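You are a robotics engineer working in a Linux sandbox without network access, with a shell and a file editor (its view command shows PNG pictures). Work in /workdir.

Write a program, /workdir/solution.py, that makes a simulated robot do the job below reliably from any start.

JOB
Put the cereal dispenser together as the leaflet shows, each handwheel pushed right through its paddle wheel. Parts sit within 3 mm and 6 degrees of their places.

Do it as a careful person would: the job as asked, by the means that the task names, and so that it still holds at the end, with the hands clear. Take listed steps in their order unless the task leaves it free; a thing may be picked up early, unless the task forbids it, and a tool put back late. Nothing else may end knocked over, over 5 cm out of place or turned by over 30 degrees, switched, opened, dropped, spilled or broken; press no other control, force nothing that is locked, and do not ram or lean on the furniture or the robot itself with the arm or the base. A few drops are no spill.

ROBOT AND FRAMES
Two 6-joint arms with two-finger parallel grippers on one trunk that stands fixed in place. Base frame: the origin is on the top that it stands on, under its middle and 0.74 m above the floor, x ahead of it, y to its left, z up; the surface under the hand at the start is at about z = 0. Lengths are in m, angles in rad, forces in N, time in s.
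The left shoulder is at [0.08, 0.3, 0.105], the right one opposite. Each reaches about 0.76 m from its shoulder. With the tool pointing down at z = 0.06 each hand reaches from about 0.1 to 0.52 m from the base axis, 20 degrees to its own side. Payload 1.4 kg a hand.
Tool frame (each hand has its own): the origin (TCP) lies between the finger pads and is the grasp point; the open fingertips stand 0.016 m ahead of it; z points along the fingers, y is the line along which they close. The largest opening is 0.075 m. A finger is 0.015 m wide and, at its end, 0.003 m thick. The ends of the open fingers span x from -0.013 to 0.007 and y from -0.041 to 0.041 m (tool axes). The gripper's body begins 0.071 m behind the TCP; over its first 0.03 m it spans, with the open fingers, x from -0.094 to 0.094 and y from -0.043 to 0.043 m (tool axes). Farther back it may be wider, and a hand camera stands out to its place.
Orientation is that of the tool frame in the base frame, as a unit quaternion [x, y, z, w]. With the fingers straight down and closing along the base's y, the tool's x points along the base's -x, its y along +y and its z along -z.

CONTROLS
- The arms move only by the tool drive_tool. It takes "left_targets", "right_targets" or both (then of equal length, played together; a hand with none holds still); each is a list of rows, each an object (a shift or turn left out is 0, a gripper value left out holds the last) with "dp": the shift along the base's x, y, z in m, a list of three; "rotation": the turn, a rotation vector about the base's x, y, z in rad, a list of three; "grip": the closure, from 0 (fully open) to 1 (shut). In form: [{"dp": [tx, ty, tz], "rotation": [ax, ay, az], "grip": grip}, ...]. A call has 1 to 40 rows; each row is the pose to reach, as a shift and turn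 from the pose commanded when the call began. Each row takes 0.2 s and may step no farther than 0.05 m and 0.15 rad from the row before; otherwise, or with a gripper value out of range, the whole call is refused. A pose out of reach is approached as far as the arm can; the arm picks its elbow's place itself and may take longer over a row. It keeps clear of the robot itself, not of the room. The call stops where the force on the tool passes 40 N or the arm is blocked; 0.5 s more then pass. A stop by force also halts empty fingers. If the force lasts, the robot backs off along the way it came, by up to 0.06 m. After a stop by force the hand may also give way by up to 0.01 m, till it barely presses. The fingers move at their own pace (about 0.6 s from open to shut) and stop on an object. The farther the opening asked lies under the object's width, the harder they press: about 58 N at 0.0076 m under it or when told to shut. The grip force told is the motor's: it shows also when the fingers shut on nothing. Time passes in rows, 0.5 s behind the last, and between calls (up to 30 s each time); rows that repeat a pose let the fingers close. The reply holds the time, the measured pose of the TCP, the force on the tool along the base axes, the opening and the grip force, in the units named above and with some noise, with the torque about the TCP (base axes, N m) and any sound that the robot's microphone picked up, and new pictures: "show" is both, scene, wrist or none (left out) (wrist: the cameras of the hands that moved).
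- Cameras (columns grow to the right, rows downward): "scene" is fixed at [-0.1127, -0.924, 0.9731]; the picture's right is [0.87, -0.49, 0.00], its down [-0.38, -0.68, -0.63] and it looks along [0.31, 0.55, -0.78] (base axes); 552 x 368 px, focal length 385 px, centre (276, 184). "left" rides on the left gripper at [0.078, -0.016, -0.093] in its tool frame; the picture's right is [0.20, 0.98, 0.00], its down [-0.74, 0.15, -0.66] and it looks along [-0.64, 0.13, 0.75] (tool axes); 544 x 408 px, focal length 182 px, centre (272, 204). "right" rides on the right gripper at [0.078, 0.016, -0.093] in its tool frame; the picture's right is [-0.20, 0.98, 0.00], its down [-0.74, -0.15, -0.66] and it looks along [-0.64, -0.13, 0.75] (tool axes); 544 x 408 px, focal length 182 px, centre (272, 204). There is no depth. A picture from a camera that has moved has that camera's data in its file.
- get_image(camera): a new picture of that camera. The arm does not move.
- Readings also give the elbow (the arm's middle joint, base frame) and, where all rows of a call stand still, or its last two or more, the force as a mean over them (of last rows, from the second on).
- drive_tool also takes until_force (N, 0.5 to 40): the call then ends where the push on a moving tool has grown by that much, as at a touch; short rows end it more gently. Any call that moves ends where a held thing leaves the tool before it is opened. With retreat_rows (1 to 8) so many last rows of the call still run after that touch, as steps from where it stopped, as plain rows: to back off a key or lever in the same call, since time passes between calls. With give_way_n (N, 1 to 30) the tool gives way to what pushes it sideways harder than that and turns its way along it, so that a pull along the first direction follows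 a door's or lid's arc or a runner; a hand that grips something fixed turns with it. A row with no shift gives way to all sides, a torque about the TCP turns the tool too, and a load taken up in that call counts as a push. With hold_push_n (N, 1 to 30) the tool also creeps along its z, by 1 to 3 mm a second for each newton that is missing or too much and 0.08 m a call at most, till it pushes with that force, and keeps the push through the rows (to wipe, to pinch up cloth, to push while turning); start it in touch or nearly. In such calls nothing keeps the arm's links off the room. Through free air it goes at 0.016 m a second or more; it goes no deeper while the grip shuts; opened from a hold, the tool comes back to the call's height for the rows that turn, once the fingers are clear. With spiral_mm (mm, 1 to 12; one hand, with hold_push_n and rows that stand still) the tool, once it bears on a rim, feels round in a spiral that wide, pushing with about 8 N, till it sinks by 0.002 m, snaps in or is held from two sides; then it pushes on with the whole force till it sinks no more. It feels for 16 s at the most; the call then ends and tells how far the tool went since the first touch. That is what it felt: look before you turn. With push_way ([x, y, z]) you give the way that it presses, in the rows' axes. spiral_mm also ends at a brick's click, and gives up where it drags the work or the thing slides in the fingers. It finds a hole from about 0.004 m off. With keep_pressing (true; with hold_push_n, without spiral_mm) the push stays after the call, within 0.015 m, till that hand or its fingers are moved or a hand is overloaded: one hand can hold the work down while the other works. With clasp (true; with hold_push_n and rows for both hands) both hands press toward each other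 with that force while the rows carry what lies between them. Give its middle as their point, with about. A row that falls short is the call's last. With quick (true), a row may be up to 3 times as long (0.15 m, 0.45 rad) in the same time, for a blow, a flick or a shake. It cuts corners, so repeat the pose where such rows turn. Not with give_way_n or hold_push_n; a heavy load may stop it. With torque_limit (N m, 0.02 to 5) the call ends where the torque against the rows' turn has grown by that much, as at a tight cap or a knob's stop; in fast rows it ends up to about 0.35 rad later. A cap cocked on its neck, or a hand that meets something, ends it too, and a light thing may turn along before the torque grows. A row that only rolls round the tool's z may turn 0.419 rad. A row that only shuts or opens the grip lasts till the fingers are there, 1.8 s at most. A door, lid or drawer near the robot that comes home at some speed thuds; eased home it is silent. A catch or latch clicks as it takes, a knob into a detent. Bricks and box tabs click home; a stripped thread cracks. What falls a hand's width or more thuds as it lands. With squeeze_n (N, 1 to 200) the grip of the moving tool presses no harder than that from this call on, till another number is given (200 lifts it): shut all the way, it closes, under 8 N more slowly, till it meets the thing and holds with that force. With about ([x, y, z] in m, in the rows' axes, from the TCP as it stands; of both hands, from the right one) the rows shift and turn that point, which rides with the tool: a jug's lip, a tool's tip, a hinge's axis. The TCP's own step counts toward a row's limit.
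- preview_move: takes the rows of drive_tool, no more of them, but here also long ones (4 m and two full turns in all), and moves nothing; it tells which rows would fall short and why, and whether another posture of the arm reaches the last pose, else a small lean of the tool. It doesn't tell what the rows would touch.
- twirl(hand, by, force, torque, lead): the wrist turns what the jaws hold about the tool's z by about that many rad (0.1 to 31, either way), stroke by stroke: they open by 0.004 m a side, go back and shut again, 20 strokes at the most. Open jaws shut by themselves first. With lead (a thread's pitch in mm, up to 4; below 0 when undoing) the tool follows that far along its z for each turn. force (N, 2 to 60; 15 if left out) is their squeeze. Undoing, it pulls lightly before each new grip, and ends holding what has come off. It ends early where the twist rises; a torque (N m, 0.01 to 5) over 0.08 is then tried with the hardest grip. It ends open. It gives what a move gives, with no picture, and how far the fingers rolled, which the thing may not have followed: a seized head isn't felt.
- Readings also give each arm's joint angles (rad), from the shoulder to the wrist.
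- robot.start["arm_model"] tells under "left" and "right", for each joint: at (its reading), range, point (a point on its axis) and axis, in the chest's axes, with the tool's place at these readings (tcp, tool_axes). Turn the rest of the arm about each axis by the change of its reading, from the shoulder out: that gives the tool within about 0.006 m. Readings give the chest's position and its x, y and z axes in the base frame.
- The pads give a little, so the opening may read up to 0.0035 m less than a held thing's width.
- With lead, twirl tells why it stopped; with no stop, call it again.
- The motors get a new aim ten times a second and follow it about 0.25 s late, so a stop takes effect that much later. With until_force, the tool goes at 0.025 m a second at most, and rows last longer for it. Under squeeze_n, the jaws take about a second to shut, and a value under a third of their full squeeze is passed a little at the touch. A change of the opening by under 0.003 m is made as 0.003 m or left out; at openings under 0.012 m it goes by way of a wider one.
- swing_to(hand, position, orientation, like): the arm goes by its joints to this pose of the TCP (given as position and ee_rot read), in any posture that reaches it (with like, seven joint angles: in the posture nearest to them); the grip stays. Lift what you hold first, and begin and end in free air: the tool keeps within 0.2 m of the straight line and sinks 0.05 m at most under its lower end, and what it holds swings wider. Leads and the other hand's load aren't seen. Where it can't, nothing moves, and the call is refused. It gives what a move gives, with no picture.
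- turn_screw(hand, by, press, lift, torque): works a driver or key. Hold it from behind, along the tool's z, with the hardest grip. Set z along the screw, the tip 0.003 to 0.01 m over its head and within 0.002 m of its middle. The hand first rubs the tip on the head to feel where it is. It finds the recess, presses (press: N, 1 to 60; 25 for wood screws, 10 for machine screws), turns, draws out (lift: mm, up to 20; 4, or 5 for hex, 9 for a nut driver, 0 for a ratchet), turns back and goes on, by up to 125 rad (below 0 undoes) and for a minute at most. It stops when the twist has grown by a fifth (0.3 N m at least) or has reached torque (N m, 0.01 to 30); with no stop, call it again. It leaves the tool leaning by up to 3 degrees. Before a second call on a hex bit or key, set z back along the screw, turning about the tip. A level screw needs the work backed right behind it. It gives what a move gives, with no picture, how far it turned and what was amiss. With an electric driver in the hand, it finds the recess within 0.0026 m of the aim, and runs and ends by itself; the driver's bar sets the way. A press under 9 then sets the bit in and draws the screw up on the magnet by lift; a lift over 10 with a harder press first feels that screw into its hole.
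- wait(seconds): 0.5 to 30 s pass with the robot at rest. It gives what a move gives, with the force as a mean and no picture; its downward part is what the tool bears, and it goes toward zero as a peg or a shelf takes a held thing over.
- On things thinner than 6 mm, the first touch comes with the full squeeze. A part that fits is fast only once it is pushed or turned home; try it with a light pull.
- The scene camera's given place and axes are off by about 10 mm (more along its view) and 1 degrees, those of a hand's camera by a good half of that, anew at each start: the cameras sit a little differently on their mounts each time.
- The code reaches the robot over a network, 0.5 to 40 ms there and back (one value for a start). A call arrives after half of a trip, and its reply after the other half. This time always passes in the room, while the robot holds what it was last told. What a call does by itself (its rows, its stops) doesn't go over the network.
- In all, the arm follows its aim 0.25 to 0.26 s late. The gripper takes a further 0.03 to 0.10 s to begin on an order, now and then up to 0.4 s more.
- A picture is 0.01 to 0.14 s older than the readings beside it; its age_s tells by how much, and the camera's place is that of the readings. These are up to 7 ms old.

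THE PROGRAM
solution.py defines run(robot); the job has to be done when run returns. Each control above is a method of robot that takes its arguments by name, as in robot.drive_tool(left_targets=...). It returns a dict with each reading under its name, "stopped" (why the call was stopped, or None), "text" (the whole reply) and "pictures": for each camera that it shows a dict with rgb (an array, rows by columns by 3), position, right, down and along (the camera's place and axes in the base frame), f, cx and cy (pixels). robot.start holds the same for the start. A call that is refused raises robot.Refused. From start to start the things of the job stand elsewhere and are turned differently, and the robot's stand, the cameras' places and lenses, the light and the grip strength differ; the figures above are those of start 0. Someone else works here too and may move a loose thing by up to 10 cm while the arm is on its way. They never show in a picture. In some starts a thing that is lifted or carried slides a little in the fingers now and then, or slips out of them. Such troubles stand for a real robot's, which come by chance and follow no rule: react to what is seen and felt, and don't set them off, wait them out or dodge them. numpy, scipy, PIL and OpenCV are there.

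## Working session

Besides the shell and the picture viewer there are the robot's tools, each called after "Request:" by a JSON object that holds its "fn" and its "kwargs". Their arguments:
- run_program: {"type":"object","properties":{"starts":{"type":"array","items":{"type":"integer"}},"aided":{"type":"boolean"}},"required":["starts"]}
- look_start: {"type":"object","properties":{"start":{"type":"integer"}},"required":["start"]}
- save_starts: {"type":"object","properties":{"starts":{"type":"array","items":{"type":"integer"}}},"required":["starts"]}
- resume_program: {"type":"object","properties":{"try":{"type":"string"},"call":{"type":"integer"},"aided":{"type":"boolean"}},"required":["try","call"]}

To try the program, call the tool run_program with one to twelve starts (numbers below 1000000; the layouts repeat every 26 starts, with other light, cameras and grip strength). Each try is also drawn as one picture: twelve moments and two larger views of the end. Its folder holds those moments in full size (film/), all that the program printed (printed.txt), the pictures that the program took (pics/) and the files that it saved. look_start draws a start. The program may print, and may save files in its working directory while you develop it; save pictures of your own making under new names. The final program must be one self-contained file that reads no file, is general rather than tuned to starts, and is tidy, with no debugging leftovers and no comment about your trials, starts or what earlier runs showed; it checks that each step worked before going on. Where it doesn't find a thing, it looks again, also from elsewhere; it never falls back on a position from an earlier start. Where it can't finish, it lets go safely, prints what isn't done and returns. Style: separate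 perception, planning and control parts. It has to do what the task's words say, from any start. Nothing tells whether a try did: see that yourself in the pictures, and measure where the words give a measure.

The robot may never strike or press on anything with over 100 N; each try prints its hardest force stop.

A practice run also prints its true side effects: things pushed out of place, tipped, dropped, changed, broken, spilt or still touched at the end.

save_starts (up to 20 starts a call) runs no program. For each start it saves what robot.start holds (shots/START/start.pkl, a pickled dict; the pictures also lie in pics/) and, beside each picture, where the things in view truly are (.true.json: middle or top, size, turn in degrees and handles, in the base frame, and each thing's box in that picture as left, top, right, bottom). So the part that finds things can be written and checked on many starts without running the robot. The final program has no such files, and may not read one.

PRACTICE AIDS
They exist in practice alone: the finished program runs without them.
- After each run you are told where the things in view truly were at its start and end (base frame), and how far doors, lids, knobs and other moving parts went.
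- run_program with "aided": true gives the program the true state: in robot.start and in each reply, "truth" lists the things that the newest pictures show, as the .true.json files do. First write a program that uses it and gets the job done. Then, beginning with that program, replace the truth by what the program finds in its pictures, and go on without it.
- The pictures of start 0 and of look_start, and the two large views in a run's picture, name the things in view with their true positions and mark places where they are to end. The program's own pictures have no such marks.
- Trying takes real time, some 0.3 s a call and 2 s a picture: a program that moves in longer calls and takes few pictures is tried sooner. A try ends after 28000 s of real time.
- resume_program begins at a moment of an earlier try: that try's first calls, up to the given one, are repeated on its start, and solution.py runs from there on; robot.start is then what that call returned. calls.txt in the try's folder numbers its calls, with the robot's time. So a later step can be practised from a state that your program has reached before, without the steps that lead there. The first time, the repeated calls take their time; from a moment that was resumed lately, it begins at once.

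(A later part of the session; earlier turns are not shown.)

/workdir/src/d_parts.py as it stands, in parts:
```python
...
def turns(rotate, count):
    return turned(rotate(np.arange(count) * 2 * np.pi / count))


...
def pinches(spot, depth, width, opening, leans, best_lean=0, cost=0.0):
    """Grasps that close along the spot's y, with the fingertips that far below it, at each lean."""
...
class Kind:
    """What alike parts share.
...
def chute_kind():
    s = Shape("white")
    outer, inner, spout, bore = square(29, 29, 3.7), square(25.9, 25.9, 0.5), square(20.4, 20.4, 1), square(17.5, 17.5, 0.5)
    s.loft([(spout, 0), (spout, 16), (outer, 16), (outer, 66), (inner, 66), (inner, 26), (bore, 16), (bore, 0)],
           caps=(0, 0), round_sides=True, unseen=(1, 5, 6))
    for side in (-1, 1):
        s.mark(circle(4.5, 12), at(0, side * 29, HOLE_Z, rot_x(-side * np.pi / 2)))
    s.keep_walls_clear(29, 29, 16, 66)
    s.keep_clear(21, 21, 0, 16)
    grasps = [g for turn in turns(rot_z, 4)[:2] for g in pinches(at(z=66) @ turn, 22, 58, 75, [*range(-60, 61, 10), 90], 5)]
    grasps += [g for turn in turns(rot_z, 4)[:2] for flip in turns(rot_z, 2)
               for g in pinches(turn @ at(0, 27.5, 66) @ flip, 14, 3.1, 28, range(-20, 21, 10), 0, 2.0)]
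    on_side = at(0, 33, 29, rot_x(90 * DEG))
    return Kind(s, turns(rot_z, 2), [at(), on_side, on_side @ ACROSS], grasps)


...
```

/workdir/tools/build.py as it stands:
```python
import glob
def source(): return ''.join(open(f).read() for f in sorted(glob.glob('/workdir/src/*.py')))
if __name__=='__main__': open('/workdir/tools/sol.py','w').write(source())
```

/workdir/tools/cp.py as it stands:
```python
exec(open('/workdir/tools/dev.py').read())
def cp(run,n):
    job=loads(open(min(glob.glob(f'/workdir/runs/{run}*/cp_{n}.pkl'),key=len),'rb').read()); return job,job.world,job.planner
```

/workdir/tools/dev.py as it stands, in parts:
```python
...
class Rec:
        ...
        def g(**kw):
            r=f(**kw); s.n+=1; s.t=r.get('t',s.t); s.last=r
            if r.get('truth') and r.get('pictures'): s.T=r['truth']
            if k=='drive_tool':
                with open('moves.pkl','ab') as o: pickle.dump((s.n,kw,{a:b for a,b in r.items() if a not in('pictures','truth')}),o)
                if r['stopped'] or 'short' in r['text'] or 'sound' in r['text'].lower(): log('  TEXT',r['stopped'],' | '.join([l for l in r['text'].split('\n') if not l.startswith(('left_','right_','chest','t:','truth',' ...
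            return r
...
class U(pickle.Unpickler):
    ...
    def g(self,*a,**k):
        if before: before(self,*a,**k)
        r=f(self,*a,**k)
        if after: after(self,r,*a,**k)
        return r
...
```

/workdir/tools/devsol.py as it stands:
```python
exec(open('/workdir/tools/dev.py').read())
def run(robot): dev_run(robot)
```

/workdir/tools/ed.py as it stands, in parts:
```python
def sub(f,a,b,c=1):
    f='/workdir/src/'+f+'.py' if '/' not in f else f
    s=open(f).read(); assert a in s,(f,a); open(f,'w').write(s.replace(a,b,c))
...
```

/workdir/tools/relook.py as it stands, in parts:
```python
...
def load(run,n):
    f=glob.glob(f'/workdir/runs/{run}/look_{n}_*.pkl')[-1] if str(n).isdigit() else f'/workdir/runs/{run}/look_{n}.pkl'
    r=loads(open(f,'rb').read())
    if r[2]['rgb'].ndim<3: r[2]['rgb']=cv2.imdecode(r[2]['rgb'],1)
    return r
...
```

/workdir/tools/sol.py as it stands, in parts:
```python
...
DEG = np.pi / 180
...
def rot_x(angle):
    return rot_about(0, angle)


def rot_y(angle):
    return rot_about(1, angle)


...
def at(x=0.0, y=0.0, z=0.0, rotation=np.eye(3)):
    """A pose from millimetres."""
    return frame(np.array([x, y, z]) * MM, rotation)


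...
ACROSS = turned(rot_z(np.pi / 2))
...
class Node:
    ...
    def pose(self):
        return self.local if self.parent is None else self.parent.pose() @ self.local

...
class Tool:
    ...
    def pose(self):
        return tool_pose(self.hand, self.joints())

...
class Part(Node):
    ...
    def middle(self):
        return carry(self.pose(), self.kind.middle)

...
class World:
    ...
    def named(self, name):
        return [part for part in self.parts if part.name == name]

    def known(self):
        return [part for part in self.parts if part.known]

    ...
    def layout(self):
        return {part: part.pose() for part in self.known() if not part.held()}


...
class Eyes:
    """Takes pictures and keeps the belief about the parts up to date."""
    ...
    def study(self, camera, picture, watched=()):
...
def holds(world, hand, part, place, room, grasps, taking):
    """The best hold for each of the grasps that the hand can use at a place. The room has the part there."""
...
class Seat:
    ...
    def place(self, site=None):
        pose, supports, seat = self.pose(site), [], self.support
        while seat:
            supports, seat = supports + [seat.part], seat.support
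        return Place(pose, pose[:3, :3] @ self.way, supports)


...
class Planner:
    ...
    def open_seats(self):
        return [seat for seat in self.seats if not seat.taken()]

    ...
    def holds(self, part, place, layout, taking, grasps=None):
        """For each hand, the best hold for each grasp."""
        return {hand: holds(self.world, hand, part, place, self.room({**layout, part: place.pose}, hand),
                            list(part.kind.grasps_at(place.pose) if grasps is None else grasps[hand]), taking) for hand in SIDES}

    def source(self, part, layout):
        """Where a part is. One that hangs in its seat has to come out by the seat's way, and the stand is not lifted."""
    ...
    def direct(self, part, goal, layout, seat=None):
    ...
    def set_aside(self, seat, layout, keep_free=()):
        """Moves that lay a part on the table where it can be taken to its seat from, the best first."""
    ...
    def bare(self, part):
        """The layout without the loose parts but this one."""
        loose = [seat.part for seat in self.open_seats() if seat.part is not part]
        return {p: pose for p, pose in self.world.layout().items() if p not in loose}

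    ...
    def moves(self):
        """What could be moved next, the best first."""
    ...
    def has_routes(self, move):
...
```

```bash
cd /workdir; export OMP_NUM_THREADS=1 OPENBLAS_NUM_THREADS=1; cat > /tmp/t1.py <<'P'
exec(open('/workdir/tools/cp.py').read())
job,W,P=cp('096_start418',266)
s=P.open_seats()[0]; part=s.part
print(part.known,(part.pose()).round(3), part.times_moved)
for W.caution in (1.0,0.45):
    for nm,lay in (('all',W.layout()),('bare',P.bare(part))):
        t=P.holds(part,P.source(part,lay),lay,True)
        print(W.caution,nm,{h:[(round(v.cost,1),round(g.width*1e3)) for g,v in t[h].items()] for h in t})
        print('  aside',len(P.set_aside(s,lay)),'direct',len(P.direct(part,s.place(),lay,s)))
    print([ (m.part.name,m.put.hand,P.has_routes(m)) for m in islice(P.moves(),10)])
for p in W.known(): print(p.name,(p.middle()/MM).round(),p.times_moved)
P
python3 /tmp/t1.py
```

```text
True [[ 0.26 -0.96  0.    0.09]
 [ 0.96  0.26 -0.    0.01]
 [ 0.    0.    1.    0.  ]
 [ 0.    0.    0.    1.  ]] 0
1.0 all {'right': [(np.float64(2.3), 3), (np.float64(5.1), 3)], 'left': [(np.float64(3.3), 3), (np.float64(2.0), 3), (np.float64(2.1), 3), (np.float64(5.5), 3)]}
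  aside 64 direct 0
1.0 bare {'right': [(np.float64(1.7), 58), (np.float64(0.6), 58), (np.float64(4.8), 3), (np.float64(2.0), 3), (np.float64(2.1), 3), (np.float64(2.3), 3), (np.float64(5.1), 3), (np.float64(2.4), 3), (np.float64(2.1), 3), (np.float64(2.2), 3), (np.float64(2.8), 3), (np.float64(5.1), 3)], 'left': [(np.float64(1.7), 58), (np.float64(3.3), 3), (np.float64(2.0), 3), (np.float64(2.1), 3), (np.float64(2.3), 3), (np.float64(5.3), 3), (np.float64(4.9), 3), (np.float64(5.5), 3)]}
  aside 82 direct 1
[('chute', 'left', True), ('chute', 'left', True), ('chute', 'left', True), ('chute', 'left', True), ('chute', 'left', True), ('chute', 'right', True), ('chute', 'left', True), ('chute', 'left', True), ('hopper', 'left', True), ('hopper', 'left', True)]
0.45 all {'right': [(np.float64(2.3), 3), (np.float64(5.1), 3)], 'left': [(np.float64(3.3), 3), (np.float64(2.0), 3), (np.float64(2.1), 3), (np.float64(5.5), 3)]}
  aside 65 direct 1
0.45 bare {'right': [(np.float64(1.7), 58), (np.float64(0.6), 58), (np.float64(3.2), 58), (np.float64(4.8), 3), (np.float64(2.0), 3), (np.float64(2.1), 3), (np.float64(2.3), 3), (np.float64(5.1), 3), (np.float64(2.4), 3), (np.float64(2.1), 3), (np.float64(2.2), 3), (np.float64(2.8), 3), (np.float64(5.1), 3), (np.float64(5.4), 3)], 'left': [(np.float64(1.7), 58), (np.float64(3.3), 3), (np.float64(2.0), 3), (np.float64(2.1), 3), (np.float64(2.3), 3), (np.float64(5.3), 3), (np.float64(4.9), 3), (np.float64(5.4), 3), (np.float64(5.5), 3)]}
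  aside 100 direct 4
[('chute', 'right', True), ('chute', 'left', True), ('chute', 'left', True), ('chute', 'left', True), ('chute', 'left', True), ('chute', 'left', True), ('chute', 'right', True), ('chute', 'left', True), ('hopper', 'left', True), ('hopper', 'left', True)]
stand [ 272. -121.   66.] 1
tray [ 271. -122.   25.] 1
bridge [ 272. -122.  116.] 1
chute [ 188. -406.   33.] 0
paddle wheel [ 149. -491.   19.] 0
hopper [ 176. -680.   65.] 1
orange handwheel [286. 193.  17.] 0
orange lid [378.  87.  15.] 0
chute [87. 13. 33.] 0
paddle wheel [276.  71.  19.] 0
hopper [103. 116.  66.] 1
green handwheel [ 228. -563.   17.] 0
green lid [ 339. -551.   15.] 0
```

```bash
cd /workdir; export OMP_NUM_THREADS=1 OPENBLAS_NUM_THREADS=1; cat tools/prop.py; sed -n 250,285p src/g_sight.py; cat tools/dev.py | head -120
```

```text
"""prop.py run a b name: redo looks, tell what is found of that part"""
import sys
A=sys.argv[1:5]; sys.argv=['x']
exec(open('/workdir/tools/relook.py').read().split("if __name__")[0])
run,a,b,name=A; rate=Sight.rate; R=[]
def rate2(s,p,g,pr):
    r=rate(s,p,g,pr)
    if p.name==name and r[1]: R.append('%s%.0f(%.2f/%d)'%('p' if pr else 'L',r[0],r[1].support,r[1].size))
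    return r
Sight.rate=rate2
for n in range(int(a),int(b)):
    try: W,cam,pic,watched,T=load(run,n)
    except IndexError: continue
    ps=[p for p in W.named(name) if not p.known]; R.clear(); t0=time.time()
    if not ps: continue
    s=Eyes(None,W).study(cam,pic,watched); p=ps[0]; ts=[t for t in T or [] if TN.get(t['name'])==name]
    st=W.named('stand')[0]; out=''
    if p.known:
        REC=type('R',(),{})(); REC.T=T; REC.truth={}
        out='FOUND tilt %.0f '%np.degrees(np.arccos(np.clip(abs(p.pose()[2,2]),0,1)))+truth(p,W)
    if ts or p.known: print(n,cam,'%.1fs'%(time.time()-t0),out,'' if p.known and not os.environ.get('V') else ' '.join(sorted(R,key=lambda x:-float(x.split('(')[1][:4]))[:3]))
            return 0.0, None
        fit = self.fit(part, aligned=not propped)
        likely = convincing(fit, 1.2) and fit.contour.share_seen > 0.3 and open_table((self.camera.pose() @ fit.pose)[:2, 3])
        return likely * (0.8 * fit.evidence - 35 if propped else max(fit.evidence, 1e-3)), fit

    def find(self, part):
        """Looks all over the picture for a part that is not where it was believed to be. A fallen one may lie in any way."""
        lies = part.kind.lies if part.fallen else part.kind.lies[:1]
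        before = (part.parent, part.local, part.known, part.misses, self.world.belief.covariance.copy())
        guesses = [(guess, False) for guess in self.guesses(part, lies)[:2 + len(lies)]]
        if part.fallen and self.tool:
            guesses += [(pose, True) for guess, _ in guesses for pose in self.propped(part, guess)]
        rated = [(*self.rate(part, *guess), *guess) for guess in guesses]
        merit, fit, guess, propped = max(rated, key=lambda entry: entry[0], default=(0, None, None, None))
        part.parent, part.local, part.known, part.misses, self.world.belief.covariance = before
        if merit > 0:
            part.lay(guess, 100, 30, propped)
            part.sightings = part.credit = part.holes_seen = 0
            self.learn(part, fit)
        return merit > 0


class Eyes:
    """Takes pictures and keeps the belief about the parts up to date."""

    def __init__(self, robot, world):
        self.robot, self.world, self.views = robot, world, {}

    def would_show(self, hand, tool, parts):
        """How much of each of these parts' edges a hand's camera would see from a tool pose."""
        mount = self.world.cameras[hand].local
        poses = {part: inverse(mount) @ (part.local if part.parent is self.world.tools[hand] else inverse(tool) @ part.pose())
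                 for part in self.world.known() if part.parent or part in parts}
        screens = {part: Screen(part.kind.shape, pose) for part, pose in poses.items()}
        return np.array([Contour(self.views[hand], part.kind.shape, poses[part],
                                 [screens[other] for other in screens if other is not part], 40).length.sum() for part in parts])
"""Dev harness: exec'd by solution.py. Logs calls, pictures and checkpoints."""
import os
os.environ['OMP_NUM_THREADS']='1'; os.environ['OPENBLAS_NUM_THREADS']='1'
import sys,pickle,time,json,io,types,copy
sys.path.insert(0,'/workdir/tools')
exec(open('/workdir/tools/dbg.py').read())
import sol
class Rec:
    def __init__(s,robot,n=0): s.r=robot; s.n=n; s.start=robot.start; s.Refused=robot.Refused; s.truth={}; s.T=None; s.t=0; s.last=None
    def __getattr__(s,k):
        if k.startswith('__'): raise AttributeError(k)
        f=getattr(s.r,k)
        def g(**kw):
            r=f(**kw); s.n+=1; s.t=r.get('t',s.t); s.last=r
            if r.get('truth') and r.get('pictures'): s.T=r['truth']
            if k=='drive_tool':
                with open('moves.pkl','ab') as o: pickle.dump((s.n,kw,{a:b for a,b in r.items() if a not in('pictures','truth')}),o)
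                if r['stopped'] or 'short' in r['text'] or 'sound' in r['text'].lower(): log('  TEXT',r['stopped'],' | '.join([l for l in r['text'].split('\n') if not l.startswith(('left_','right_','chest','t:','truth','left joints','right joints'))][:3]))
            return r
        return g
REC=None
World.caution=1.0; Part.sightings=Part.credit=Part.holes_seen=Part.times_moved=0; Part.fallen=Part.belied=Part.suspect=False; Part.home=property(lambda s:s.__dict__.get('home',s.local),lambda s,v:s.__dict__.__setitem__('home',v)); Part.grasp=None; Grasp.margins=1.0
def log(*a):
    with open('log.txt','a') as o: print('%3d %5.0f'%(REC.n,REC.t),*a,file=o)
class P(pickle.Pickler):
    def persistent_id(s,o):
        if isinstance(o,Rec): return 'robot'
        if isinstance(o,Kind): return 'kind:'+KN[id(o)]
KN={}
KINDS={}
def kinds():
    if not KINDS:
        KINDS.update({'stand':stand_kind(),'tray':tray_kind(),'bridge':bridge_kind(),'chute':chute_kind(),'paddle wheel':paddle_kind(),'hopper':hopper_kind()})
        for c in('orange','green'): KINDS[c+' handwheel']=handwheel_kind(c); KINDS[c+' lid']=lid_kind(c)
    return KINDS
class U(pickle.Unpickler):
    def persistent_load(s,p): return REC if p=='robot' else kinds()[p[5:]]
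def dumps(o,world):
    KN.update({id(p.kind):p.name for p in world.parts}); b=io.BytesIO(); P(b).dump(o); return b.getvalue()
def loads(b):
    o=U(io.BytesIO(b)).load()
    if isinstance(o,tuple): o[0].__dict__.setdefault('bare_spots',[])
    w=o[0] if isinstance(o,tuple) else o.world; w.__dict__.setdefault('casts',{c:0.0 for c in w.cameras})
    if isinstance(o,Job):
        o.world.setbacks=[x if isinstance(x,tuple) else (x,1.8) for x in o.world.__dict__.get('setbacks',[])]
        if hasattr(o,'arms'):
            o.hands={}
            for n,a in o.__dict__.pop('arms').items():
                h=o.hands[n]=Hand.__new__(Hand); h.__dict__.update(world=o.world,eyes=o.eyes,name=n,arm=a,tool=a.tool,gripped=None); a.__dict__.setdefault('vigour',np.ones(6))
        o.__dict__.setdefault('shaken',[]); o.__dict__.setdefault('impasses',0)
        if o.planner:
            o.world.__dict__.setdefault('bare_spots',[])
            for a,b in zip(o.planner.seats,leaflet_seats(o.world)): a.__dict__.update({k:v for k,v in b.__dict__.items() if k not in("part","support") and not(k=='sound' and hasattr(a,k))})
    return o
def checkpoint(job,tag=''):
    for h in job.hands.values(): h.arm.reply={k:v for k,v in h.arm.reply.items() if k!='pictures'}
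    v=job.eyes.views; job.eyes.views={}
    open('cp_%d.pkl'%REC.n,'wb').write(dumps(job,job.world)); log('CHECKPOINT',tag); job.eyes.views=v
def short(p): return ''.join(w[:2] for w in p.name.split())
def true_of(p,W):
    T=getattr(REC,'T',None)
    if not T: return None
    REC.truth.update({t['name']:t for t in T if 'stand' in t['name']}); st=REC.truth.get('dispenser stand'); c=[t for t in T if TN.get(t['name'])==p.name]
    if not c or not st: return None
    S=frame((*st['centre'][:2],0),rot_z(st['yaw']*DEG)); m=carry(inverse(W.named('stand')[0].pose()),p.middle())
    t=min(c,key=lambda t:norm(carry(inverse(S),np.array(t['centre']))-m))
    return carry(inverse(S),np.array(t['centre'])),t,st,m
def truth(p,W):
    r=true_of(p,W)
    if r is None: return ''
    x,t,st,m=r
    return 'T %s yaw %d tilt %d z %s bel %s st %s'%((x/MM).round(1),t['yaw']-st['yaw'],t['tilt'],t['foot_top_z'],((m-x)/MM).round(0),st['centre'][:2])
def wrap(cls,name,after=None,before=None):
    f=getattr(cls,name)
    def g(self,*a,**k):
        if before: before(self,*a,**k)
        r=f(self,*a,**k)
        if after: after(self,r,*a,**k)
        return r
    setattr(cls,name,g)
class Enough(Exception): pass
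sol.print=lambda *a,**k: None if str(a[0]).startswith('Trying') else print(*a,**k)
def hook(steps):
    study=Eyes.study
    def study2(self,camera,picture,watched=()):
        T=getattr(REC,'T',None) if REC.n else REC.start.get('truth')
        with open('look_%d_%s.pkl'%(REC.n,camera),'wb') as o: o.write(dumps((self.world,camera,{**picture,'rgb':cv2.imencode('.png',picture['rgb'])[1]},list(watched),T),self.world))
        t=time.time(); tried={}; fol=Sight.follow; known=set(self.world.known())
        def fol2(s,part,w):
            f=fol(s,part,w); tried[part]=f; return f
        Sight.follow=fol2
        try: s=study(self,camera,picture,watched)
        finally: Sight.follow=fol
        out=''
        for p in self.world.parts:
            f=s.fits.get(p) or tried.get(p)
            if f is not None and (p in watched or f is not tried.get(p) or (p not in s.fits and p.misses)):
                out+=' %s%s %.2f/%d'%('!' if p not in s.fits else '+' if f is not tried.get(p) else '',short(p),f.support,f.size)
            if self.robot is not None and self.world.rests and (p in known)!=p.known: log('FOUND' if p.known else 'LOST',p.name,camera,(p.middle()/MM).round(),truth(p,self.world))
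        log(' look',camera,out)
        return s
    Eyes.study=study2
    def gl(self,r,targets,*a,**k):
        e=offset(targets[-1],self.tool.pose()); R=targets[-1][:3,:3]
        log('  glide err',(R@e[:3]/MM).round(1),(R@e[3:]/DEG).round(1),'F',self.reply[self.hand+'_contact_force'])
    wrap(Arm,'glide',gl); wrap(Arm,'haul',gl)
    wrap(Arm,'grip',lambda self,r,o:log('  grip %.0f -> %.1f'%(o/MM,self.tool.opening/MM)))
    wrap(Seat,'misfit',lambda self,r,gap:log('   misfit@%.0f %.1f %.1f'%(gap/MM,r[0]/MM,r[1]/MM),(offset(self.pose_at(gap),self.part.pose())/spread(1,1)).round(1)))
    def fd(self,r,part,seat,aside,gap,dip=0):
        T=REC.T; R=seat.place().supports[-1].pose()[:3,:3].T; tc=[t for t in T if 'chute' in t['name']]; th=[t for t in T if TN.get(t['name'])==part.name]; x=''
        if tc and th:
            th=th[0]; tc=min(tc,key=lambda t:norm(np.array(t['centre'])-th['centre'])); v=R@(np.array(th['centre'])-tc['centre'])/MM
            x='true %.1f cht %d hwt %d z %d x %.1f'%(-v[1]-10.3+18*np.sin(tc['tilt']*DEG),tc['tilt'],th['tilt'],th['centre'][2]*1000,v[0])
        log(' FEED to %.0f aside %s -> %.1f tilt %.1f'%(gap/MM,(R@aside/MM).round().astype(int),r[0]/MM,r[1]/DEG),x)
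    wrap(Hand,'feed',fd)
    wrap(Arm,'sweep',lambda self,r,p:log('  circle',len(p),'F',self.reply[self.hand+'_contact_force']))
    wrap(Job,'verify',None,lambda self,seat,shown:log('  verify',short(seat.part),shown,'%.2f'%seat.fault()))
    def done(self,r,m):
        p=m.part; log('  DONE',p.name,(offset(m.seat.local,p.local)/spread(1,1)).round(1) if m.seat and p.parent else '',truth(p,self.world))
    def mv(self,m):
```

```bash
cd /workdir; export OMP_NUM_THREADS=1 OPENBLAS_NUM_THREADS=1; cat > tools/after.py <<'P'
"""after(run, cp, look): job at checkpoint cp with the world as after look n"""
import sys
sys.argv=['x']
exec(open('/workdir/tools/relook.py').read().split("if __name__")[0])
def after(run,n):
    W,cam,pic,watched,T=load(run,n); Eyes(None,W).study(cam,pic,watched)
    P=Planner(W)
    # seats by what is seated
    return W,P
def why(W,P,part):
    s=[s for s in P.seats if s.part is part][0]
    print(part.name,part.known,(part.middle()/MM).round(),'z-axis',part.pose()[:3,2].round(2),part.times_moved)
    for W.caution in (1.0,0.45):
        for nm,lay in (('all',W.layout()),('bare',P.bare(part))):
            t=P.holds(part,P.source(part,lay),lay,True)
            print(W.caution,nm,{h:[(round(float(v.cost),1),round(g.width*1e3)) for g,v in t[h].items()] for h in t},'aside',len(P.set_aside(s,lay)),'direct',len(P.direct(part,s.place(),lay,s)))
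P
cat > /tmp/t1.py <<'P'
exec(open('/workdir/tools/after.py').read())
W,P=after('096_start418',274)
part=[p for p in W.named('chute') if p.fallen][0]
why(W,P,part)
P
python3 /tmp/t1.py
```

```text
chute True [100.  17.  29.] z-axis [-0.94  0.33  0.  ] 0
1.0 all {'right': [], 'left': []} aside 0 direct 0
1.0 bare {'right': [], 'left': []} aside 0 direct 0
0.45 all {'right': [], 'left': []} aside 0 direct 0
0.45 bare {'right': [], 'left': []} aside 0 direct 0
```

```bash
cd /workdir; export OMP_NUM_THREADS=1 OPENBLAS_NUM_THREADS=1; cp -r src old/src096; cat > /tmp/e.py <<'P'
exec(open('/workdir/tools/ed.py').read())
sub('d_parts','''    on_side = at(0, 33, 29, rot_x(90 * DEG))
    return Kind(s, turns(rot_z, 2), [at(), on_side, on_side @ ACROSS], grasps)''','''    rescues = [g for turn in turns(rot_z, 4)[:2] for flip in turns(rot_z, 2)
               for g in pinches(turn @ at(29, 0, 38, rot_y(90 * DEG)) @ flip, 28, 58, 75, range(-40, 41, 20), 0, 1.5)]
    on_side = at(0, 33, 29, rot_x(90 * DEG))
    return Kind(s, turns(rot_z, 2), [at(), on_side, on_side @ ACROSS], grasps, rescues=rescues)''')
P
cat tools/ed.py; python3 /tmp/e.py; python3 tools/build.py; python3 /tmp/t1.py
```

```text
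def sub(f,a,b,c=1):
    f='/workdir/src/'+f+'.py' if '/' not in f else f
    s=open(f).read(); assert a in s,(f,a); open(f,'w').write(s.replace(a,b,c))
def cut(f,a,b,new):
    """replace from the start of a up to (not including) b"""
    f='/workdir/src/'+f+'.py'; s=open(f).read(); i=s.index(a); j=s.index(b,i+1) if b else len(s); open(f,'w').write(s[:i]+new+s[j:])
chute True [100.  17.  29.] z-axis [-0.94  0.33  0.  ] 0
1.0 all {'right': [], 'left': []} aside 0 direct 0
1.0 bare {'right': [(5.1, 58), (1.6, 58)], 'left': [(5.0, 58), (4.8, 58)]} aside 131 direct 0
0.45 all {'right': [(7.0, 58)], 'left': []} aside 48 direct 0
0.45 bare {'right': [(5.1, 58), (1.6, 58), (5.2, 58)], 'left': [(5.0, 58), (4.8, 58), (6.8, 58)]} aside 239 direct 0
```

```bash
cd /workdir; cat tools/rs; tools/rs 096_start418 266 8; cat solution.py; head -3 runs/096_start418/calls.txt
```

```text
#!/bin/bash
# rs run call steps
cat > /workdir/solution.py <<E
exec(open('/workdir/tools/dev.py').read())
def run(robot): dev_run(robot,('$1',$2),$3)
E
exec(open('/workdir/tools/dev.py').read())
def run(robot): dev_run(robot,('096_start418',266),8)
1 4.6 s drive_tool
2 6.5 s drive_tool
3 9.3 s drive_tool
```

Request:
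{"fn": "resume_program", "kwargs": {"try": "096_start418", "call": 266, "aided": true}}

```text
start 418: the program ran to its end; ended at 977 s after 179 calls; force stops 1, the hardest at 40 N; side effects: none; picture: runs/097_start418/film.png
truly, at the start (base frame, m): dispenser stand middle [0.222, -0.207, 0.065], turned -90.0 degrees; crumb tray middle [0.249, -0.678, 0.01], turned 18.0 degrees; dispenser bridge middle [0.322, 0.276, 0.006], turned 7.0 degrees; dispenser chute middle [0.099, -0.047, 0.033], turned -71.0 degrees; paddle wheel middle [0.268, 0.072, 0.019], turned -74.0 degrees; orange handwheel middle [0.217, 0.162, 0.017], turned -90.0 degrees; cereal hopper middle [0.362, -0.082, 0.065], turned -74.0 degrees; orange hopper lid middle [0.37, 0.087, 0.016], turned -91.0 degrees; dispenser chute middle [0.179, -0.405, 0.033], turned -105.0 degrees; paddle wheel middle [0.139, -0.49, 0.019], turned -68.0 degrees; green handwheel middle [0.217, -0.562, 0.017], turned -90.0 degrees; cereal hopper middle [0.382, -0.385, 0.065], turned -123.0 degrees; green hopper lid middle [0.33, -0.542, 0.016], turned -90.0 degrees; dispenser leaflet middle [0.596, 0.16, 0.133], turned -92.0 degrees
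truly, at the end (base frame, m): dispenser stand middle [0.263, -0.121, 0.065], turned -80.0 degrees; crumb tray middle [0.262, -0.122, 0.026], turned -80.0 degrees; dispenser bridge middle [0.263, -0.122, 0.116], turned -80.0 degrees; dispenser chute middle [0.252, -0.064, 0.139], turned -80.0 degrees; paddle wheel middle [0.252, -0.064, 0.157], turned 100.0 degrees; orange handwheel middle [0.28, 0.194, 0.017], turned 52.0 degrees; cereal hopper middle [0.35, 0.298, 0.065], turned 89.0 degrees; orange hopper lid middle [0.37, 0.087, 0.016], turned -91.0 degrees; dispenser chute middle [0.273, -0.182, 0.139], turned -80.0 degrees; paddle wheel middle [0.274, -0.182, 0.157], turned -80.0 degrees; green handwheel middle [0.217, -0.562, 0.017], turned -90.0 degrees; cereal hopper middle [0.168, -0.676, 0.065], turned 180.0 degrees; green hopper lid middle [0.329, -0.549, 0.016], turned -91.0 degrees
```

```bash
cd /workdir; tools/sm 097; grep -n -B8 -A3 TROUBLE runs/097_start418/log.txt | cut -c1-200 | head -50; python3 tools/build.py; cp tools/devsol.py solution.py
```

```text
== 097_start418 445   977 
 ho>L ch>R chR ch>R chR pw>L pwR pwR
  END 
```

Request:
{"fn": "run_program", "kwargs": {"starts": [425,426,427,428,429,430,431,432,433,434,435,436], "aided": true}}

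```text
start 425: the program ran to its end; ended at 1078 s after 509 calls; force stops 0; side effects: none; picture: runs/098_start425/film.png
truly, at the start (base frame, m): dispenser stand middle [0.276, -0.305, 0.065], turned -83.0 degrees; crumb tray middle [0.268, -0.764, 0.01], turned -4.0 degrees; dispenser bridge middle [0.261, 0.179, 0.006], turned -10.0 degrees; dispenser chute middle [0.126, -0.081, 0.033], turned -122.0 degrees; paddle wheel middle [0.243, -0.068, 0.019], turned -78.0 degrees; orange handwheel middle [0.217, 0.062, 0.017], turned -90.0 degrees; cereal hopper middle [0.338, -0.093, 0.065], turned -89.0 degrees; orange hopper lid middle [0.342, 0.032, 0.016], turned -90.0 degrees; dispenser chute middle [0.123, -0.519, 0.033], turned -70.0 degrees; paddle wheel middle [0.129, -0.612, 0.019], turned -95.0 degrees; green handwheel middle [0.217, -0.662, 0.017], turned -90.0 degrees; cereal hopper middle [0.325, -0.515, 0.065], turned -90.0 degrees; green hopper lid middle [0.326, -0.645, 0.016], turned -88.0 degrees; dispenser leaflet middle [0.601, 0.101, 0.133], turned -91.0 degrees; card deck middle [0.585, 0.62, 0.01], turned -83.0 degrees
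truly, at the end (base frame, m): dispenser stand middle [0.332, -0.341, 0.065], turned -81.0 degrees; crumb tray middle [0.331, -0.342, 0.026], turned -81.0 degrees; dispenser bridge middle [0.332, -0.341, 0.116], turned -81.0 degrees; dispenser chute middle [0.322, -0.282, 0.139], turned 100.0 degrees; orange handwheel middle [0.312, -0.283, 0.157], turned -80.0 degrees; cereal hopper middle [0.323, -0.281, 0.231], turned -80.0 degrees; orange hopper lid middle [0.323, -0.281, 0.305], turned -80.0 degrees; dispenser chute middle [0.341, -0.401, 0.139], turned 99.0 degrees; green handwheel middle [0.33, -0.402, 0.157], turned -81.0 degrees; cereal hopper middle [0.341, -0.401, 0.231], turned -82.0 degrees; green hopper lid middle [0.341, -0.401, 0.305], turned -82.0 degrees
The dispenser is put together.

start 426: the program ran to its end; ended at 1080 s after 487 calls; force stops 0; side effects: none; picture: runs/098_start426/film.png
truly, at the start (base frame, m): dispenser stand middle [0.281, -0.296, 0.065], turned -99.0 degrees; crumb tray middle [0.199, -0.778, 0.01], turned 1.0 degrees; dispenser bridge middle [0.236, 0.173, 0.006], turned -8.0 degrees; dispenser chute middle [0.205, -0.094, 0.033], turned -95.0 degrees; paddle wheel middle [0.174, -0.014, 0.019], turned -92.0 degrees; orange handwheel middle [0.217, 0.062, 0.017], turned -90.0 degrees; cereal hopper middle [0.332, -0.08, 0.065], turned -87.0 degrees; orange hopper lid middle [0.347, 0.04, 0.016], turned -86.0 degrees; dispenser chute middle [0.112, -0.474, 0.033], turned -74.0 degrees; paddle wheel middle [0.156, -0.579, 0.019], turned -93.0 degrees; green handwheel middle [0.217, -0.662, 0.017], turned -90.0 degrees; cereal hopper middle [0.347, -0.515, 0.065], turned -90.0 degrees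; green hopper lid middle [0.361, -0.64, 0.016], turned -96.0 degrees; dispenser leaflet middle [0.586, 0.094, 0.133], turned -93.0 degrees; card deck middle [0.585, 0.62, 0.01], turned -83.0 degrees
truly, at the end (base frame, m): dispenser stand middle [0.302, -0.299, 0.065], turned -91.0 degrees; crumb tray middle [0.301, -0.299, 0.026], turned 89.0 degrees; dispenser bridge middle [0.303, -0.298, 0.116], turned -91.0 degrees; dispenser chute middle [0.305, -0.238, 0.139], turned -91.0 degrees; paddle wheel middle [0.304, -0.238, 0.157], turned -91.0 degrees; orange handwheel middle [0.294, -0.238, 0.157], turned -96.0 degrees; cereal hopper middle [0.305, -0.238, 0.231], turned 179.0 degrees; orange hopper lid middle [0.304, -0.239, 0.305], turned -91.0 degrees; dispenser chute middle [0.301, -0.358, 0.139], turned 89.0 degrees; paddle wheel middle [0.3, -0.358, 0.157], turned -91.0 degrees; green handwheel middle [0.29, -0.358, 0.157], turned -90.0 degrees; cereal hopper middle [0.301, -0.358, 0.231], turned -91.0 degrees; green hopper lid middle [0.3, -0.359, 0.305], turned -91.0 degrees
The dispenser is put together.

start 427: the program ran to its end; ended at 1081 s after 501 calls; force stops 0; side effects: none; picture: runs/098_start427/film.png
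truly, at the start (base frame, m): dispenser stand middle [0.212, -0.204, 0.065], turned -95.0 degrees; crumb tray middle [0.162, -0.656, 0.01], turned -2.0 degrees; dispenser bridge middle [0.286, 0.292, 0.006], turned -21.0 degrees; dispenser chute middle [0.166, -0.004, 0.033], turned -111.0 degrees; paddle wheel middle [0.279, 0.014, 0.019], turned -100.0 degrees; orange handwheel middle [0.217, 0.162, 0.017], turned -90.0 degrees; cereal hopper middle [0.414, -0.05, 0.065], turned -89.0 degrees; orange hopper lid middle [0.381, 0.12, 0.016], turned -116.0 degrees; dispenser chute middle [0.123, -0.422, 0.033], turned -109.0 degrees; paddle wheel middle [0.219, -0.49, 0.019], turned -93.0 degrees; green handwheel middle [0.217, -0.562, 0.017], turned -90.0 degrees; cereal hopper middle [0.437, -0.297, 0.065], turned -84.0 degrees; green hopper lid middle [0.342, -0.445, 0.016], turned -57.0 degrees; dispenser leaflet middle [0.588, 0.128, 0.133], turned -89.0 degrees
truly, at the end (base frame, m): dispenser stand middle [0.281, -0.196, 0.065], turned -92.0 degrees; crumb tray middle [0.28, -0.196, 0.026], turned 88.0 degrees; dispenser bridge middle [0.282, -0.195, 0.116], turned 88.0 degrees; dispenser chute middle [0.284, -0.136, 0.139], turned -92.0 degrees; paddle wheel middle [0.283, -0.136, 0.157], turned -92.0 degrees; orange handwheel middle [0.273, -0.136, 0.157], turned -98.0 degrees; cereal hopper middle [0.284, -0.136, 0.231], turned 178.0 degrees; orange hopper lid middle [0.284, -0.135, 0.305], turned -92.0 degrees; dispenser chute middle [0.279, -0.255, 0.139], turned -92.0 degrees; green handwheel middle [0.269, -0.255, 0.157], turned -92.0 degrees; cereal hopper middle [0.28, -0.255, 0.231], turned -93.0 degrees; green hopper lid middle [0.28,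 -0.255, 0.305], turned -3.0 degrees
The dispenser is put together.

start 428: the program ran to its end; ended at 1032 s after 472 calls; force stops 0; side effects: none; picture: runs/098_start428/film.png
truly, at the start (base frame, m): dispenser stand middle [0.275, -0.195, 0.065], turned -81.0 degrees; crumb tray middle [0.16, -0.705, 0.01], turned -32.0 degrees; dispenser bridge middle [0.297, 0.307, 0.006], turned 11.0 degrees; dispenser chute middle [0.2, 0.01, 0.033], turned -92.0 degrees; paddle wheel middle [0.102, 0.061, 0.019], turned -82.0 degrees; orange handwheel middle [0.217, 0.162, 0.017], turned -90.0 degrees; cereal hopper middle [0.325, 0.015, 0.065], turned -90.0 degrees; orange hopper lid middle [0.348, 0.152, 0.016], turned -108.0 degrees; dispenser chute middle [0.138, -0.383, 0.033], turned -76.0 degrees; paddle wheel middle [0.161, -0.467, 0.019], turned -95.0 degrees; green handwheel middle [0.217, -0.562, 0.017], turned -90.0 degrees; cereal hopper middle [0.325, -0.418, 0.065], turned -95.0 degrees; green hopper lid middle [0.361, -0.536, 0.016], turned -94.0 degrees; dispenser leaflet middle [0.599, 0.146, 0.133], turned -87.0 degrees
truly, at the end (base frame, m): dispenser stand middle [0.328, -0.214, 0.065], turned -84.0 degrees; crumb tray middle [0.327, -0.215, 0.026], turned 96.0 degrees; dispenser bridge middle [0.328, -0.215, 0.116], turned 96.0 degrees; dispenser chute middle [0.321, -0.155, 0.139], turned -84.0 degrees; paddle wheel middle [0.322, -0.154, 0.157], turned 96.0 degrees; orange handwheel middle [0.311, -0.155, 0.157], turned -89.0 degrees; cereal hopper middle [0.321, -0.154, 0.231], turned -84.0 degrees; orange hopper lid middle [0.321, -0.154, 0.305], turned -174.0 degrees; dispenser chute middle [0.334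, -0.275, 0.139], turned -85.0 degrees; green handwheel middle [0.323, -0.276, 0.157], turned -87.0 degrees; cereal hopper middle [0.334, -0.274, 0.231], turned -85.0 degrees; green hopper lid middle [0.334, -0.274, 0.305], turned -85.0 degrees
The dispenser is put together.

start 429: the program ran to its end; ended at 1082 s after 504 calls; force stops 0; side effects: none; picture: runs/098_start429/film.png
truly, at the start (base frame, m): dispenser stand middle [0.272, -0.201, 0.065], turned -77.0 degrees; crumb tray middle [0.195, -0.693, 0.01], turned 15.0 degrees; dispenser bridge middle [0.312, 0.284, 0.006], turned 0.0 degrees; dispenser chute middle [0.192, -0.001, 0.033], turned -91.0 degrees; paddle wheel middle [0.114, 0.021, 0.019], turned -63.0 degrees; orange handwheel middle [0.217, 0.162, 0.017], turned -90.0 degrees; cereal hopper middle [0.33, 0.021, 0.065], turned -99.0 degrees; orange hopper lid middle [0.337, 0.154, 0.016], turned -98.0 degrees; dispenser chute middle [0.167, -0.409, 0.033], turned -102.0 degrees; paddle wheel middle [0.192, -0.501, 0.019], turned -101.0 degrees; green handwheel middle [0.217, -0.562, 0.017], turned -90.0 degrees; cereal hopper middle [0.334, -0.431, 0.065], turned -90.0 degrees; green hopper lid middle [0.406, -0.557, 0.016], turned -110.0 degrees; dispenser leaflet middle [0.599, 0.208, 0.133], turned -87.0 degrees
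truly, at the end (base frame, m): dispenser stand middle [0.293, -0.198, 0.065], turned -78.0 degrees; crumb tray middle [0.292, -0.199, 0.026], turned 102.0 degrees; dispenser bridge middle [0.293, -0.197, 0.116], turned -78.0 degrees; dispenser chute middle [0.28, -0.139, 0.139], turned -79.0 degrees; paddle wheel middle [0.28, -0.139, 0.157], turned -79.0 degrees; orange handwheel middle [0.27, -0.141, 0.157], turned -84.0 degrees; cereal hopper middle [0.281, -0.139, 0.231], turned -79.0 degrees; orange hopper lid middle [0.281, -0.138, 0.305], turned -79.0 degrees; dispenser chute middle [0.305, -0.256, 0.139], turned -77.0 degrees; paddle wheel middle [0.305, -0.256, 0.157], turned -77.0 degrees; green handwheel middle [0.295, -0.258, 0.157], turned -77.0 degrees; cereal hopper middle [0.306, -0.255, 0.231], turned -77.0 degrees; green hopper lid middle [0.306, -0.255, 0.305], turned -76.0 degrees
The dispenser is put together.

start 430: the program ran to its end; ended at 1385 s after 652 calls; force stops 0; side effects: none; picture: runs/098_start430/film.png
truly, at the start (base frame, m): dispenser stand middle [0.256, -0.302, 0.065], turned -97.0 degrees; crumb tray middle [0.29, -0.78, 0.01], turned 13.0 degrees; dispenser bridge middle [0.293, 0.2, 0.006], turned 19.0 degrees; dispenser chute middle [0.153, -0.095, 0.033], turned -83.0 degrees; paddle wheel middle [0.22, 0.0, 0.019], turned -86.0 degrees; orange handwheel middle [0.217, 0.062, 0.017], turned -90.0 degrees; cereal hopper middle [0.401, -0.102, 0.065], turned -86.0 degrees; orange hopper lid middle [0.333, 0.043, 0.016], turned -77.0 degrees; dispenser chute middle [0.115, -0.431, 0.033], turned -91.0 degrees; green handwheel middle [0.217, -0.662, 0.017], turned -90.0 degrees; cereal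 hopper middle [0.435, -0.452, 0.065], turned -126.0 degrees; green hopper lid middle [0.366, -0.614, 0.016], turned -70.0 degrees; dispenser leaflet middle [0.591, 0.09, 0.133], turned -85.0 degrees; card deck middle [0.585, 0.62, 0.01], turned -83.0 degrees
truly, at the end (base frame, m): dispenser stand middle [0.304, -0.245, 0.065], turned -97.0 degrees; crumb tray middle [0.303, -0.246, 0.026], turned -97.0 degrees; dispenser bridge middle [0.304, -0.245, 0.116], turned -97.0 degrees; dispenser chute middle [0.312, -0.186, 0.139], turned -97.0 degrees; paddle wheel middle [0.312, -0.186, 0.157], turned -97.0 degrees; orange handwheel middle [0.301, -0.185, 0.157], turned -103.0 degrees; cereal hopper middle [0.312, -0.186, 0.231], turned -97.0 degrees; orange hopper lid middle [0.312, -0.187, 0.305], turned -97.0 degrees; dispenser chute middle [0.296, -0.305, 0.139], turned -97.0 degrees; paddle wheel middle [0.296, -0.305, 0.157], turned -97.0 degrees; green handwheel middle [0.286, -0.304, 0.157], turned -98.0 degrees; cereal hopper middle [0.297, -0.305, 0.231], turned -97.0 degrees; green hopper lid middle [0.297, -0.304, 0.305], turned -7.0 degrees
The dispenser is put together.

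start 431: the program ran to its end; ended at 1113 s after 520 calls; force stops 0; side effects: none; picture: runs/098_start431/film.png
truly, at the start (base frame, m): dispenser stand middle [0.241, -0.302, 0.065], turned -87.0 degrees; crumb tray middle [0.219, -0.791, 0.01], turned 17.0 degrees; dispenser bridge middle [0.255, 0.199, 0.006], turned 3.0 degrees; dispenser chute middle [0.144, -0.09, 0.033], turned -100.0 degrees; paddle wheel middle [0.252, -0.041, 0.019], turned -105.0 degrees; orange handwheel middle [0.217, 0.062, 0.017], turned -90.0 degrees; cereal hopper middle [0.426, -0.166, 0.065], turned -89.0 degrees; orange hopper lid middle [0.386, -0.01, 0.016], turned -123.0 degrees; dispenser chute middle [0.289, -0.491, 0.033], turned -93.0 degrees; paddle wheel middle [0.111, -0.585, 0.019], turned -107.0 degrees; green handwheel middle [0.217, -0.662, 0.017], turned -90.0 degrees; cereal hopper middle [0.413, -0.464, 0.065], turned -117.0 degrees; green hopper lid middle [0.411, -0.632, 0.016], turned -83.0 degrees; dispenser leaflet middle [0.604, 0.043, 0.133], turned -88.0 degrees; card deck middle [0.585, 0.62, 0.01], turned -83.0 degrees
truly, at the end (base frame, m): dispenser stand middle [0.282, -0.291, 0.065], turned -91.0 degrees; crumb tray middle [0.282, -0.292, 0.026], turned 90.0 degrees; dispenser bridge middle [0.282, -0.291, 0.116], turned -90.0 degrees; dispenser chute middle [0.282, -0.231, 0.139], turned -91.0 degrees; paddle wheel middle [0.282, -0.231, 0.157], turned -91.0 degrees; orange handwheel middle [0.271, -0.231, 0.157], turned -92.0 degrees; cereal hopper middle [0.283, -0.232, 0.231], turned -91.0 degrees; orange hopper lid middle [0.283, -0.232, 0.305], turned -91.0 degrees; dispenser chute middle [0.282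, -0.351, 0.139], turned -90.0 degrees; paddle wheel middle [0.281, -0.352, 0.157], turned -90.0 degrees; green handwheel middle [0.271, -0.352, 0.157], turned -91.0 degrees; cereal hopper middle [0.282, -0.352, 0.231], turned -90.0 degrees; green hopper lid middle [0.283, -0.352, 0.305], turned -89.0 degrees
The dispenser is put together.

start 432: the program ran to its end; ended at 1179 s after 542 calls; force stops 0; side effects: none; picture: runs/098_start432/film.png
truly, at the start (base frame, m): dispenser stand middle [0.225, -0.295, 0.065], turned -86.0 degrees; crumb tray middle [0.225, -0.808, 0.01], turned 8.0 degrees; dispenser bridge middle [0.238, 0.2, 0.006], turned 3.0 degrees; dispenser chute middle [0.272, -0.103, 0.033], turned -92.0 degrees; paddle wheel middle [0.197, -0.038, 0.019], turned -80.0 degrees; orange handwheel middle [0.217, 0.062, 0.017], turned -90.0 degrees; cereal hopper middle [0.4, -0.1, 0.065], turned -113.0 degrees; orange hopper lid middle [0.371, 0.04, 0.016], turned -77.0 degrees; dispenser chute middle [0.141, -0.502, 0.033], turned -70.0 degrees; paddle wheel middle [0.234, -0.588, 0.019], turned -90.0 degrees; green handwheel middle [0.217, -0.662, 0.017], turned -90.0 degrees; cereal hopper middle [0.387, -0.436, 0.065], turned -87.0 degrees; green hopper lid middle [0.352, -0.657, 0.016], turned -81.0 degrees; dispenser leaflet middle [0.593, 0.032, 0.133], turned -92.0 degrees; card deck middle [0.585, 0.62, 0.01], turned -83.0 degrees
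truly, at the end (base frame, m): dispenser stand middle [0.304, -0.3, 0.065], turned -80.0 degrees; crumb tray middle [0.303, -0.301, 0.026], turned 100.0 degrees; dispenser bridge middle [0.304, -0.3, 0.116], turned -81.0 degrees; dispenser chute middle [0.294, -0.242, 0.139], turned -80.0 degrees; paddle wheel middle [0.294, -0.242, 0.157], turned -80.0 degrees; orange handwheel middle [0.283, -0.244, 0.157], turned -86.0 degrees; cereal hopper middle [0.294, -0.242, 0.231], turned -170.0 degrees; orange hopper lid middle [0.294, -0.241, 0.305], turned -80.0 degrees; dispenser chute middle [0.313, -0.359, 0.139], turned 99.0 degrees; paddle wheel middle [0.312, -0.359, 0.157], turned -81.0 degrees; green handwheel middle [0.303, -0.361, 0.157], turned -80.0 degrees; cereal hopper middle [0.313, -0.359, 0.231], turned -81.0 degrees; green hopper lid middle [0.312, -0.359, 0.305], turned 9.0 degrees
The dispenser is put together.

start 433: the program ran to its end; ended at 1039 s after 484 calls; force stops 0; side effects: none; picture: runs/098_start433/film.png
truly, at the start (base frame, m): dispenser stand middle [0.241, -0.305, 0.065], turned -94.0 degrees; crumb tray middle [0.187, -0.758, 0.01], turned -3.0 degrees; dispenser bridge middle [0.313, 0.204, 0.006], turned 2.0 degrees; dispenser chute middle [0.144, -0.101, 0.033], turned -69.0 degrees; paddle wheel middle [0.225, -0.007, 0.019], turned -90.0 degrees; orange handwheel middle [0.217, 0.062, 0.017], turned -90.0 degrees; cereal hopper middle [0.352, -0.071, 0.065], turned -88.0 degrees; orange hopper lid middle [0.343, 0.048, 0.016], turned -86.0 degrees; dispenser chute middle [0.113, -0.444, 0.033], turned -111.0 degrees; paddle wheel middle [0.185, -0.576, 0.019], turned -91.0 degrees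; green handwheel middle [0.217, -0.662, 0.017], turned -90.0 degrees; cereal hopper middle [0.393, -0.513, 0.065], turned -63.0 degrees; green hopper lid middle [0.384, -0.661, 0.016], turned -102.0 degrees; dispenser leaflet middle [0.585, 0.127, 0.133], turned -87.0 degrees; card deck middle [0.585, 0.62, 0.01], turned -83.0 degrees
truly, at the end (base frame, m): dispenser stand middle [0.321, -0.277, 0.065], turned -89.0 degrees; crumb tray middle [0.32, -0.278, 0.026], turned -89.0 degrees; dispenser bridge middle [0.321, -0.277, 0.116], turned 91.0 degrees; dispenser chute middle [0.32, -0.216, 0.139], turned -88.0 degrees; paddle wheel middle [0.319, -0.217, 0.157], turned -88.0 degrees; orange handwheel middle [0.309, -0.217, 0.157], turned -93.0 degrees; cereal hopper middle [0.32, -0.216, 0.231], turned -177.0 degrees; orange hopper lid middle [0.321, -0.216, 0.305], turned -87.0 degrees; dispenser chute middle [0.322, -0.337, 0.139], turned -89.0 degrees; paddle wheel middle [0.321, -0.337, 0.157], turned -88.0 degrees; green handwheel middle [0.311, -0.337, 0.157], turned -87.0 degrees; cereal hopper middle [0.322, -0.337, 0.231], turned 1.0 degrees; green hopper lid middle [0.321, -0.337, 0.305], turned -89.0 degrees
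The dispenser is put together.

start 434: the program ran to its end; ended at 1126 s after 514 calls; force stops 1, the hardest at 40 N; side effects: none; picture: runs/098_start434/film.png
truly, at the start (base frame, m): dispenser stand middle [0.203, -0.202, 0.065], turned -98.0 degrees; crumb tray middle [0.317, -0.671, 0.01], turned 14.0 degrees; dispenser bridge middle [0.301, 0.292, 0.006], turned -8.0 degrees; dispenser chute middle [0.216, 0.002, 0.033], turned -92.0 degrees; paddle wheel middle [0.266, 0.076, 0.019], turned -74.0 degrees; orange handwheel middle [0.217, 0.162, 0.017], turned -90.0 degrees; cereal hopper middle [0.371, -0.081, 0.065], turned -100.0 degrees; orange hopper lid middle [0.383, 0.119, 0.016], turned -78.0 degrees; dispenser chute middle [0.214, -0.409, 0.033], turned -102.0 degrees; paddle wheel middle [0.109, -0.444, 0.019], turned -113.0 degrees; green handwheel middle [0.217, -0.562, 0.017], turned -90.0 degrees; cereal hopper middle [0.41, -0.337, 0.065], turned -87.0 degrees; green hopper lid middle [0.343, -0.516, 0.016], turned -58.0 degrees; dispenser leaflet middle [0.59, 0.103, 0.133], turned -95.0 degrees
truly, at the end (base frame, m): dispenser stand middle [0.292, -0.217, 0.065], turned -98.0 degrees; crumb tray middle [0.291, -0.217, 0.026], turned -98.0 degrees; dispenser bridge middle [0.293, -0.218, 0.116], turned -98.0 degrees; dispenser chute middle [0.301, -0.158, 0.139], turned -98.0 degrees; paddle wheel middle [0.301, -0.157, 0.157], turned -98.0 degrees; orange handwheel middle [0.291, -0.156, 0.157], turned 87.0 degrees; cereal hopper middle [0.302, -0.158, 0.231], turned -97.0 degrees; orange hopper lid middle [0.302, -0.158, 0.305], turned -97.0 degrees; dispenser chute middle [0.284, -0.277,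 0.139], turned -99.0 degrees; green handwheel middle [0.273, -0.275, 0.157], turned -99.0 degrees; cereal hopper middle [0.284, -0.277, 0.231], turned -9.0 degrees; green hopper lid middle [0.285, -0.277, 0.305], turned -9.0 degrees
The dispenser is put together.

start 435: the simulator could not run this start; take another

start 436: the program ran to its end; ended at 1193 s after 546 calls; force stops 0; side effects: none; picture: runs/098_start436/film.png
truly, at the start (base frame, m): dispenser stand middle [0.271, -0.292, 0.065], turned -88.0 degrees; crumb tray middle [0.269, -0.801, 0.01], turned 37.0 degrees; dispenser bridge middle [0.308, 0.178, 0.006], turned 6.0 degrees; dispenser chute middle [0.143, -0.145, 0.033], turned -90.0 degrees; paddle wheel middle [0.11, -0.012, 0.019], turned -58.0 degrees; orange handwheel middle [0.217, 0.062, 0.017], turned -90.0 degrees; cereal hopper middle [0.316, -0.077, 0.065], turned -86.0 degrees; orange hopper lid middle [0.385, 0.044, 0.016], turned -92.0 degrees; paddle wheel middle [0.175, -0.554, 0.019], turned -89.0 degrees; green handwheel middle [0.217, -0.662, 0.017], turned -90.0 degrees; cereal hopper middle [0.412, -0.465, 0.065], turned -90.0 degrees; green hopper lid middle [0.418, -0.618, 0.016], turned -116.0 degrees; dispenser leaflet middle [0.592, 0.012, 0.133], turned -87.0 degrees; card deck middle [0.585, 0.62, 0.01], turned -83.0 degrees
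truly, at the end (base frame, m): dispenser stand middle [0.312, -0.23, 0.065], turned -90.0 degrees; crumb tray middle [0.311, -0.23, 0.026], turned 90.0 degrees; dispenser bridge middle [0.312, -0.23, 0.116], turned 90.0 degrees; dispenser chute middle [0.312, -0.171, 0.139], turned -90.0 degrees; paddle wheel middle [0.312, -0.171, 0.157], turned -90.0 degrees; orange handwheel middle [0.302, -0.171, 0.157], turned 94.0 degrees; cereal hopper middle [0.312, -0.171, 0.231], turned -92.0 degrees; orange hopper lid middle [0.312, -0.17, 0.305], turned -92.0 degrees; dispenser chute middle [0.313, -0.29, 0.139], turned -88.0 degrees; paddle wheel middle [0.313, -0.291, 0.157], turned -88.0 degrees; green handwheel middle [0.302, -0.291, 0.157], turned -89.0 degrees; cereal hopper middle [0.313, -0.29, 0.231], turned -88.0 degrees; green hopper lid middle [0.312, -0.291, 0.305], turned -88.0 degrees
The dispenser is put together.
```

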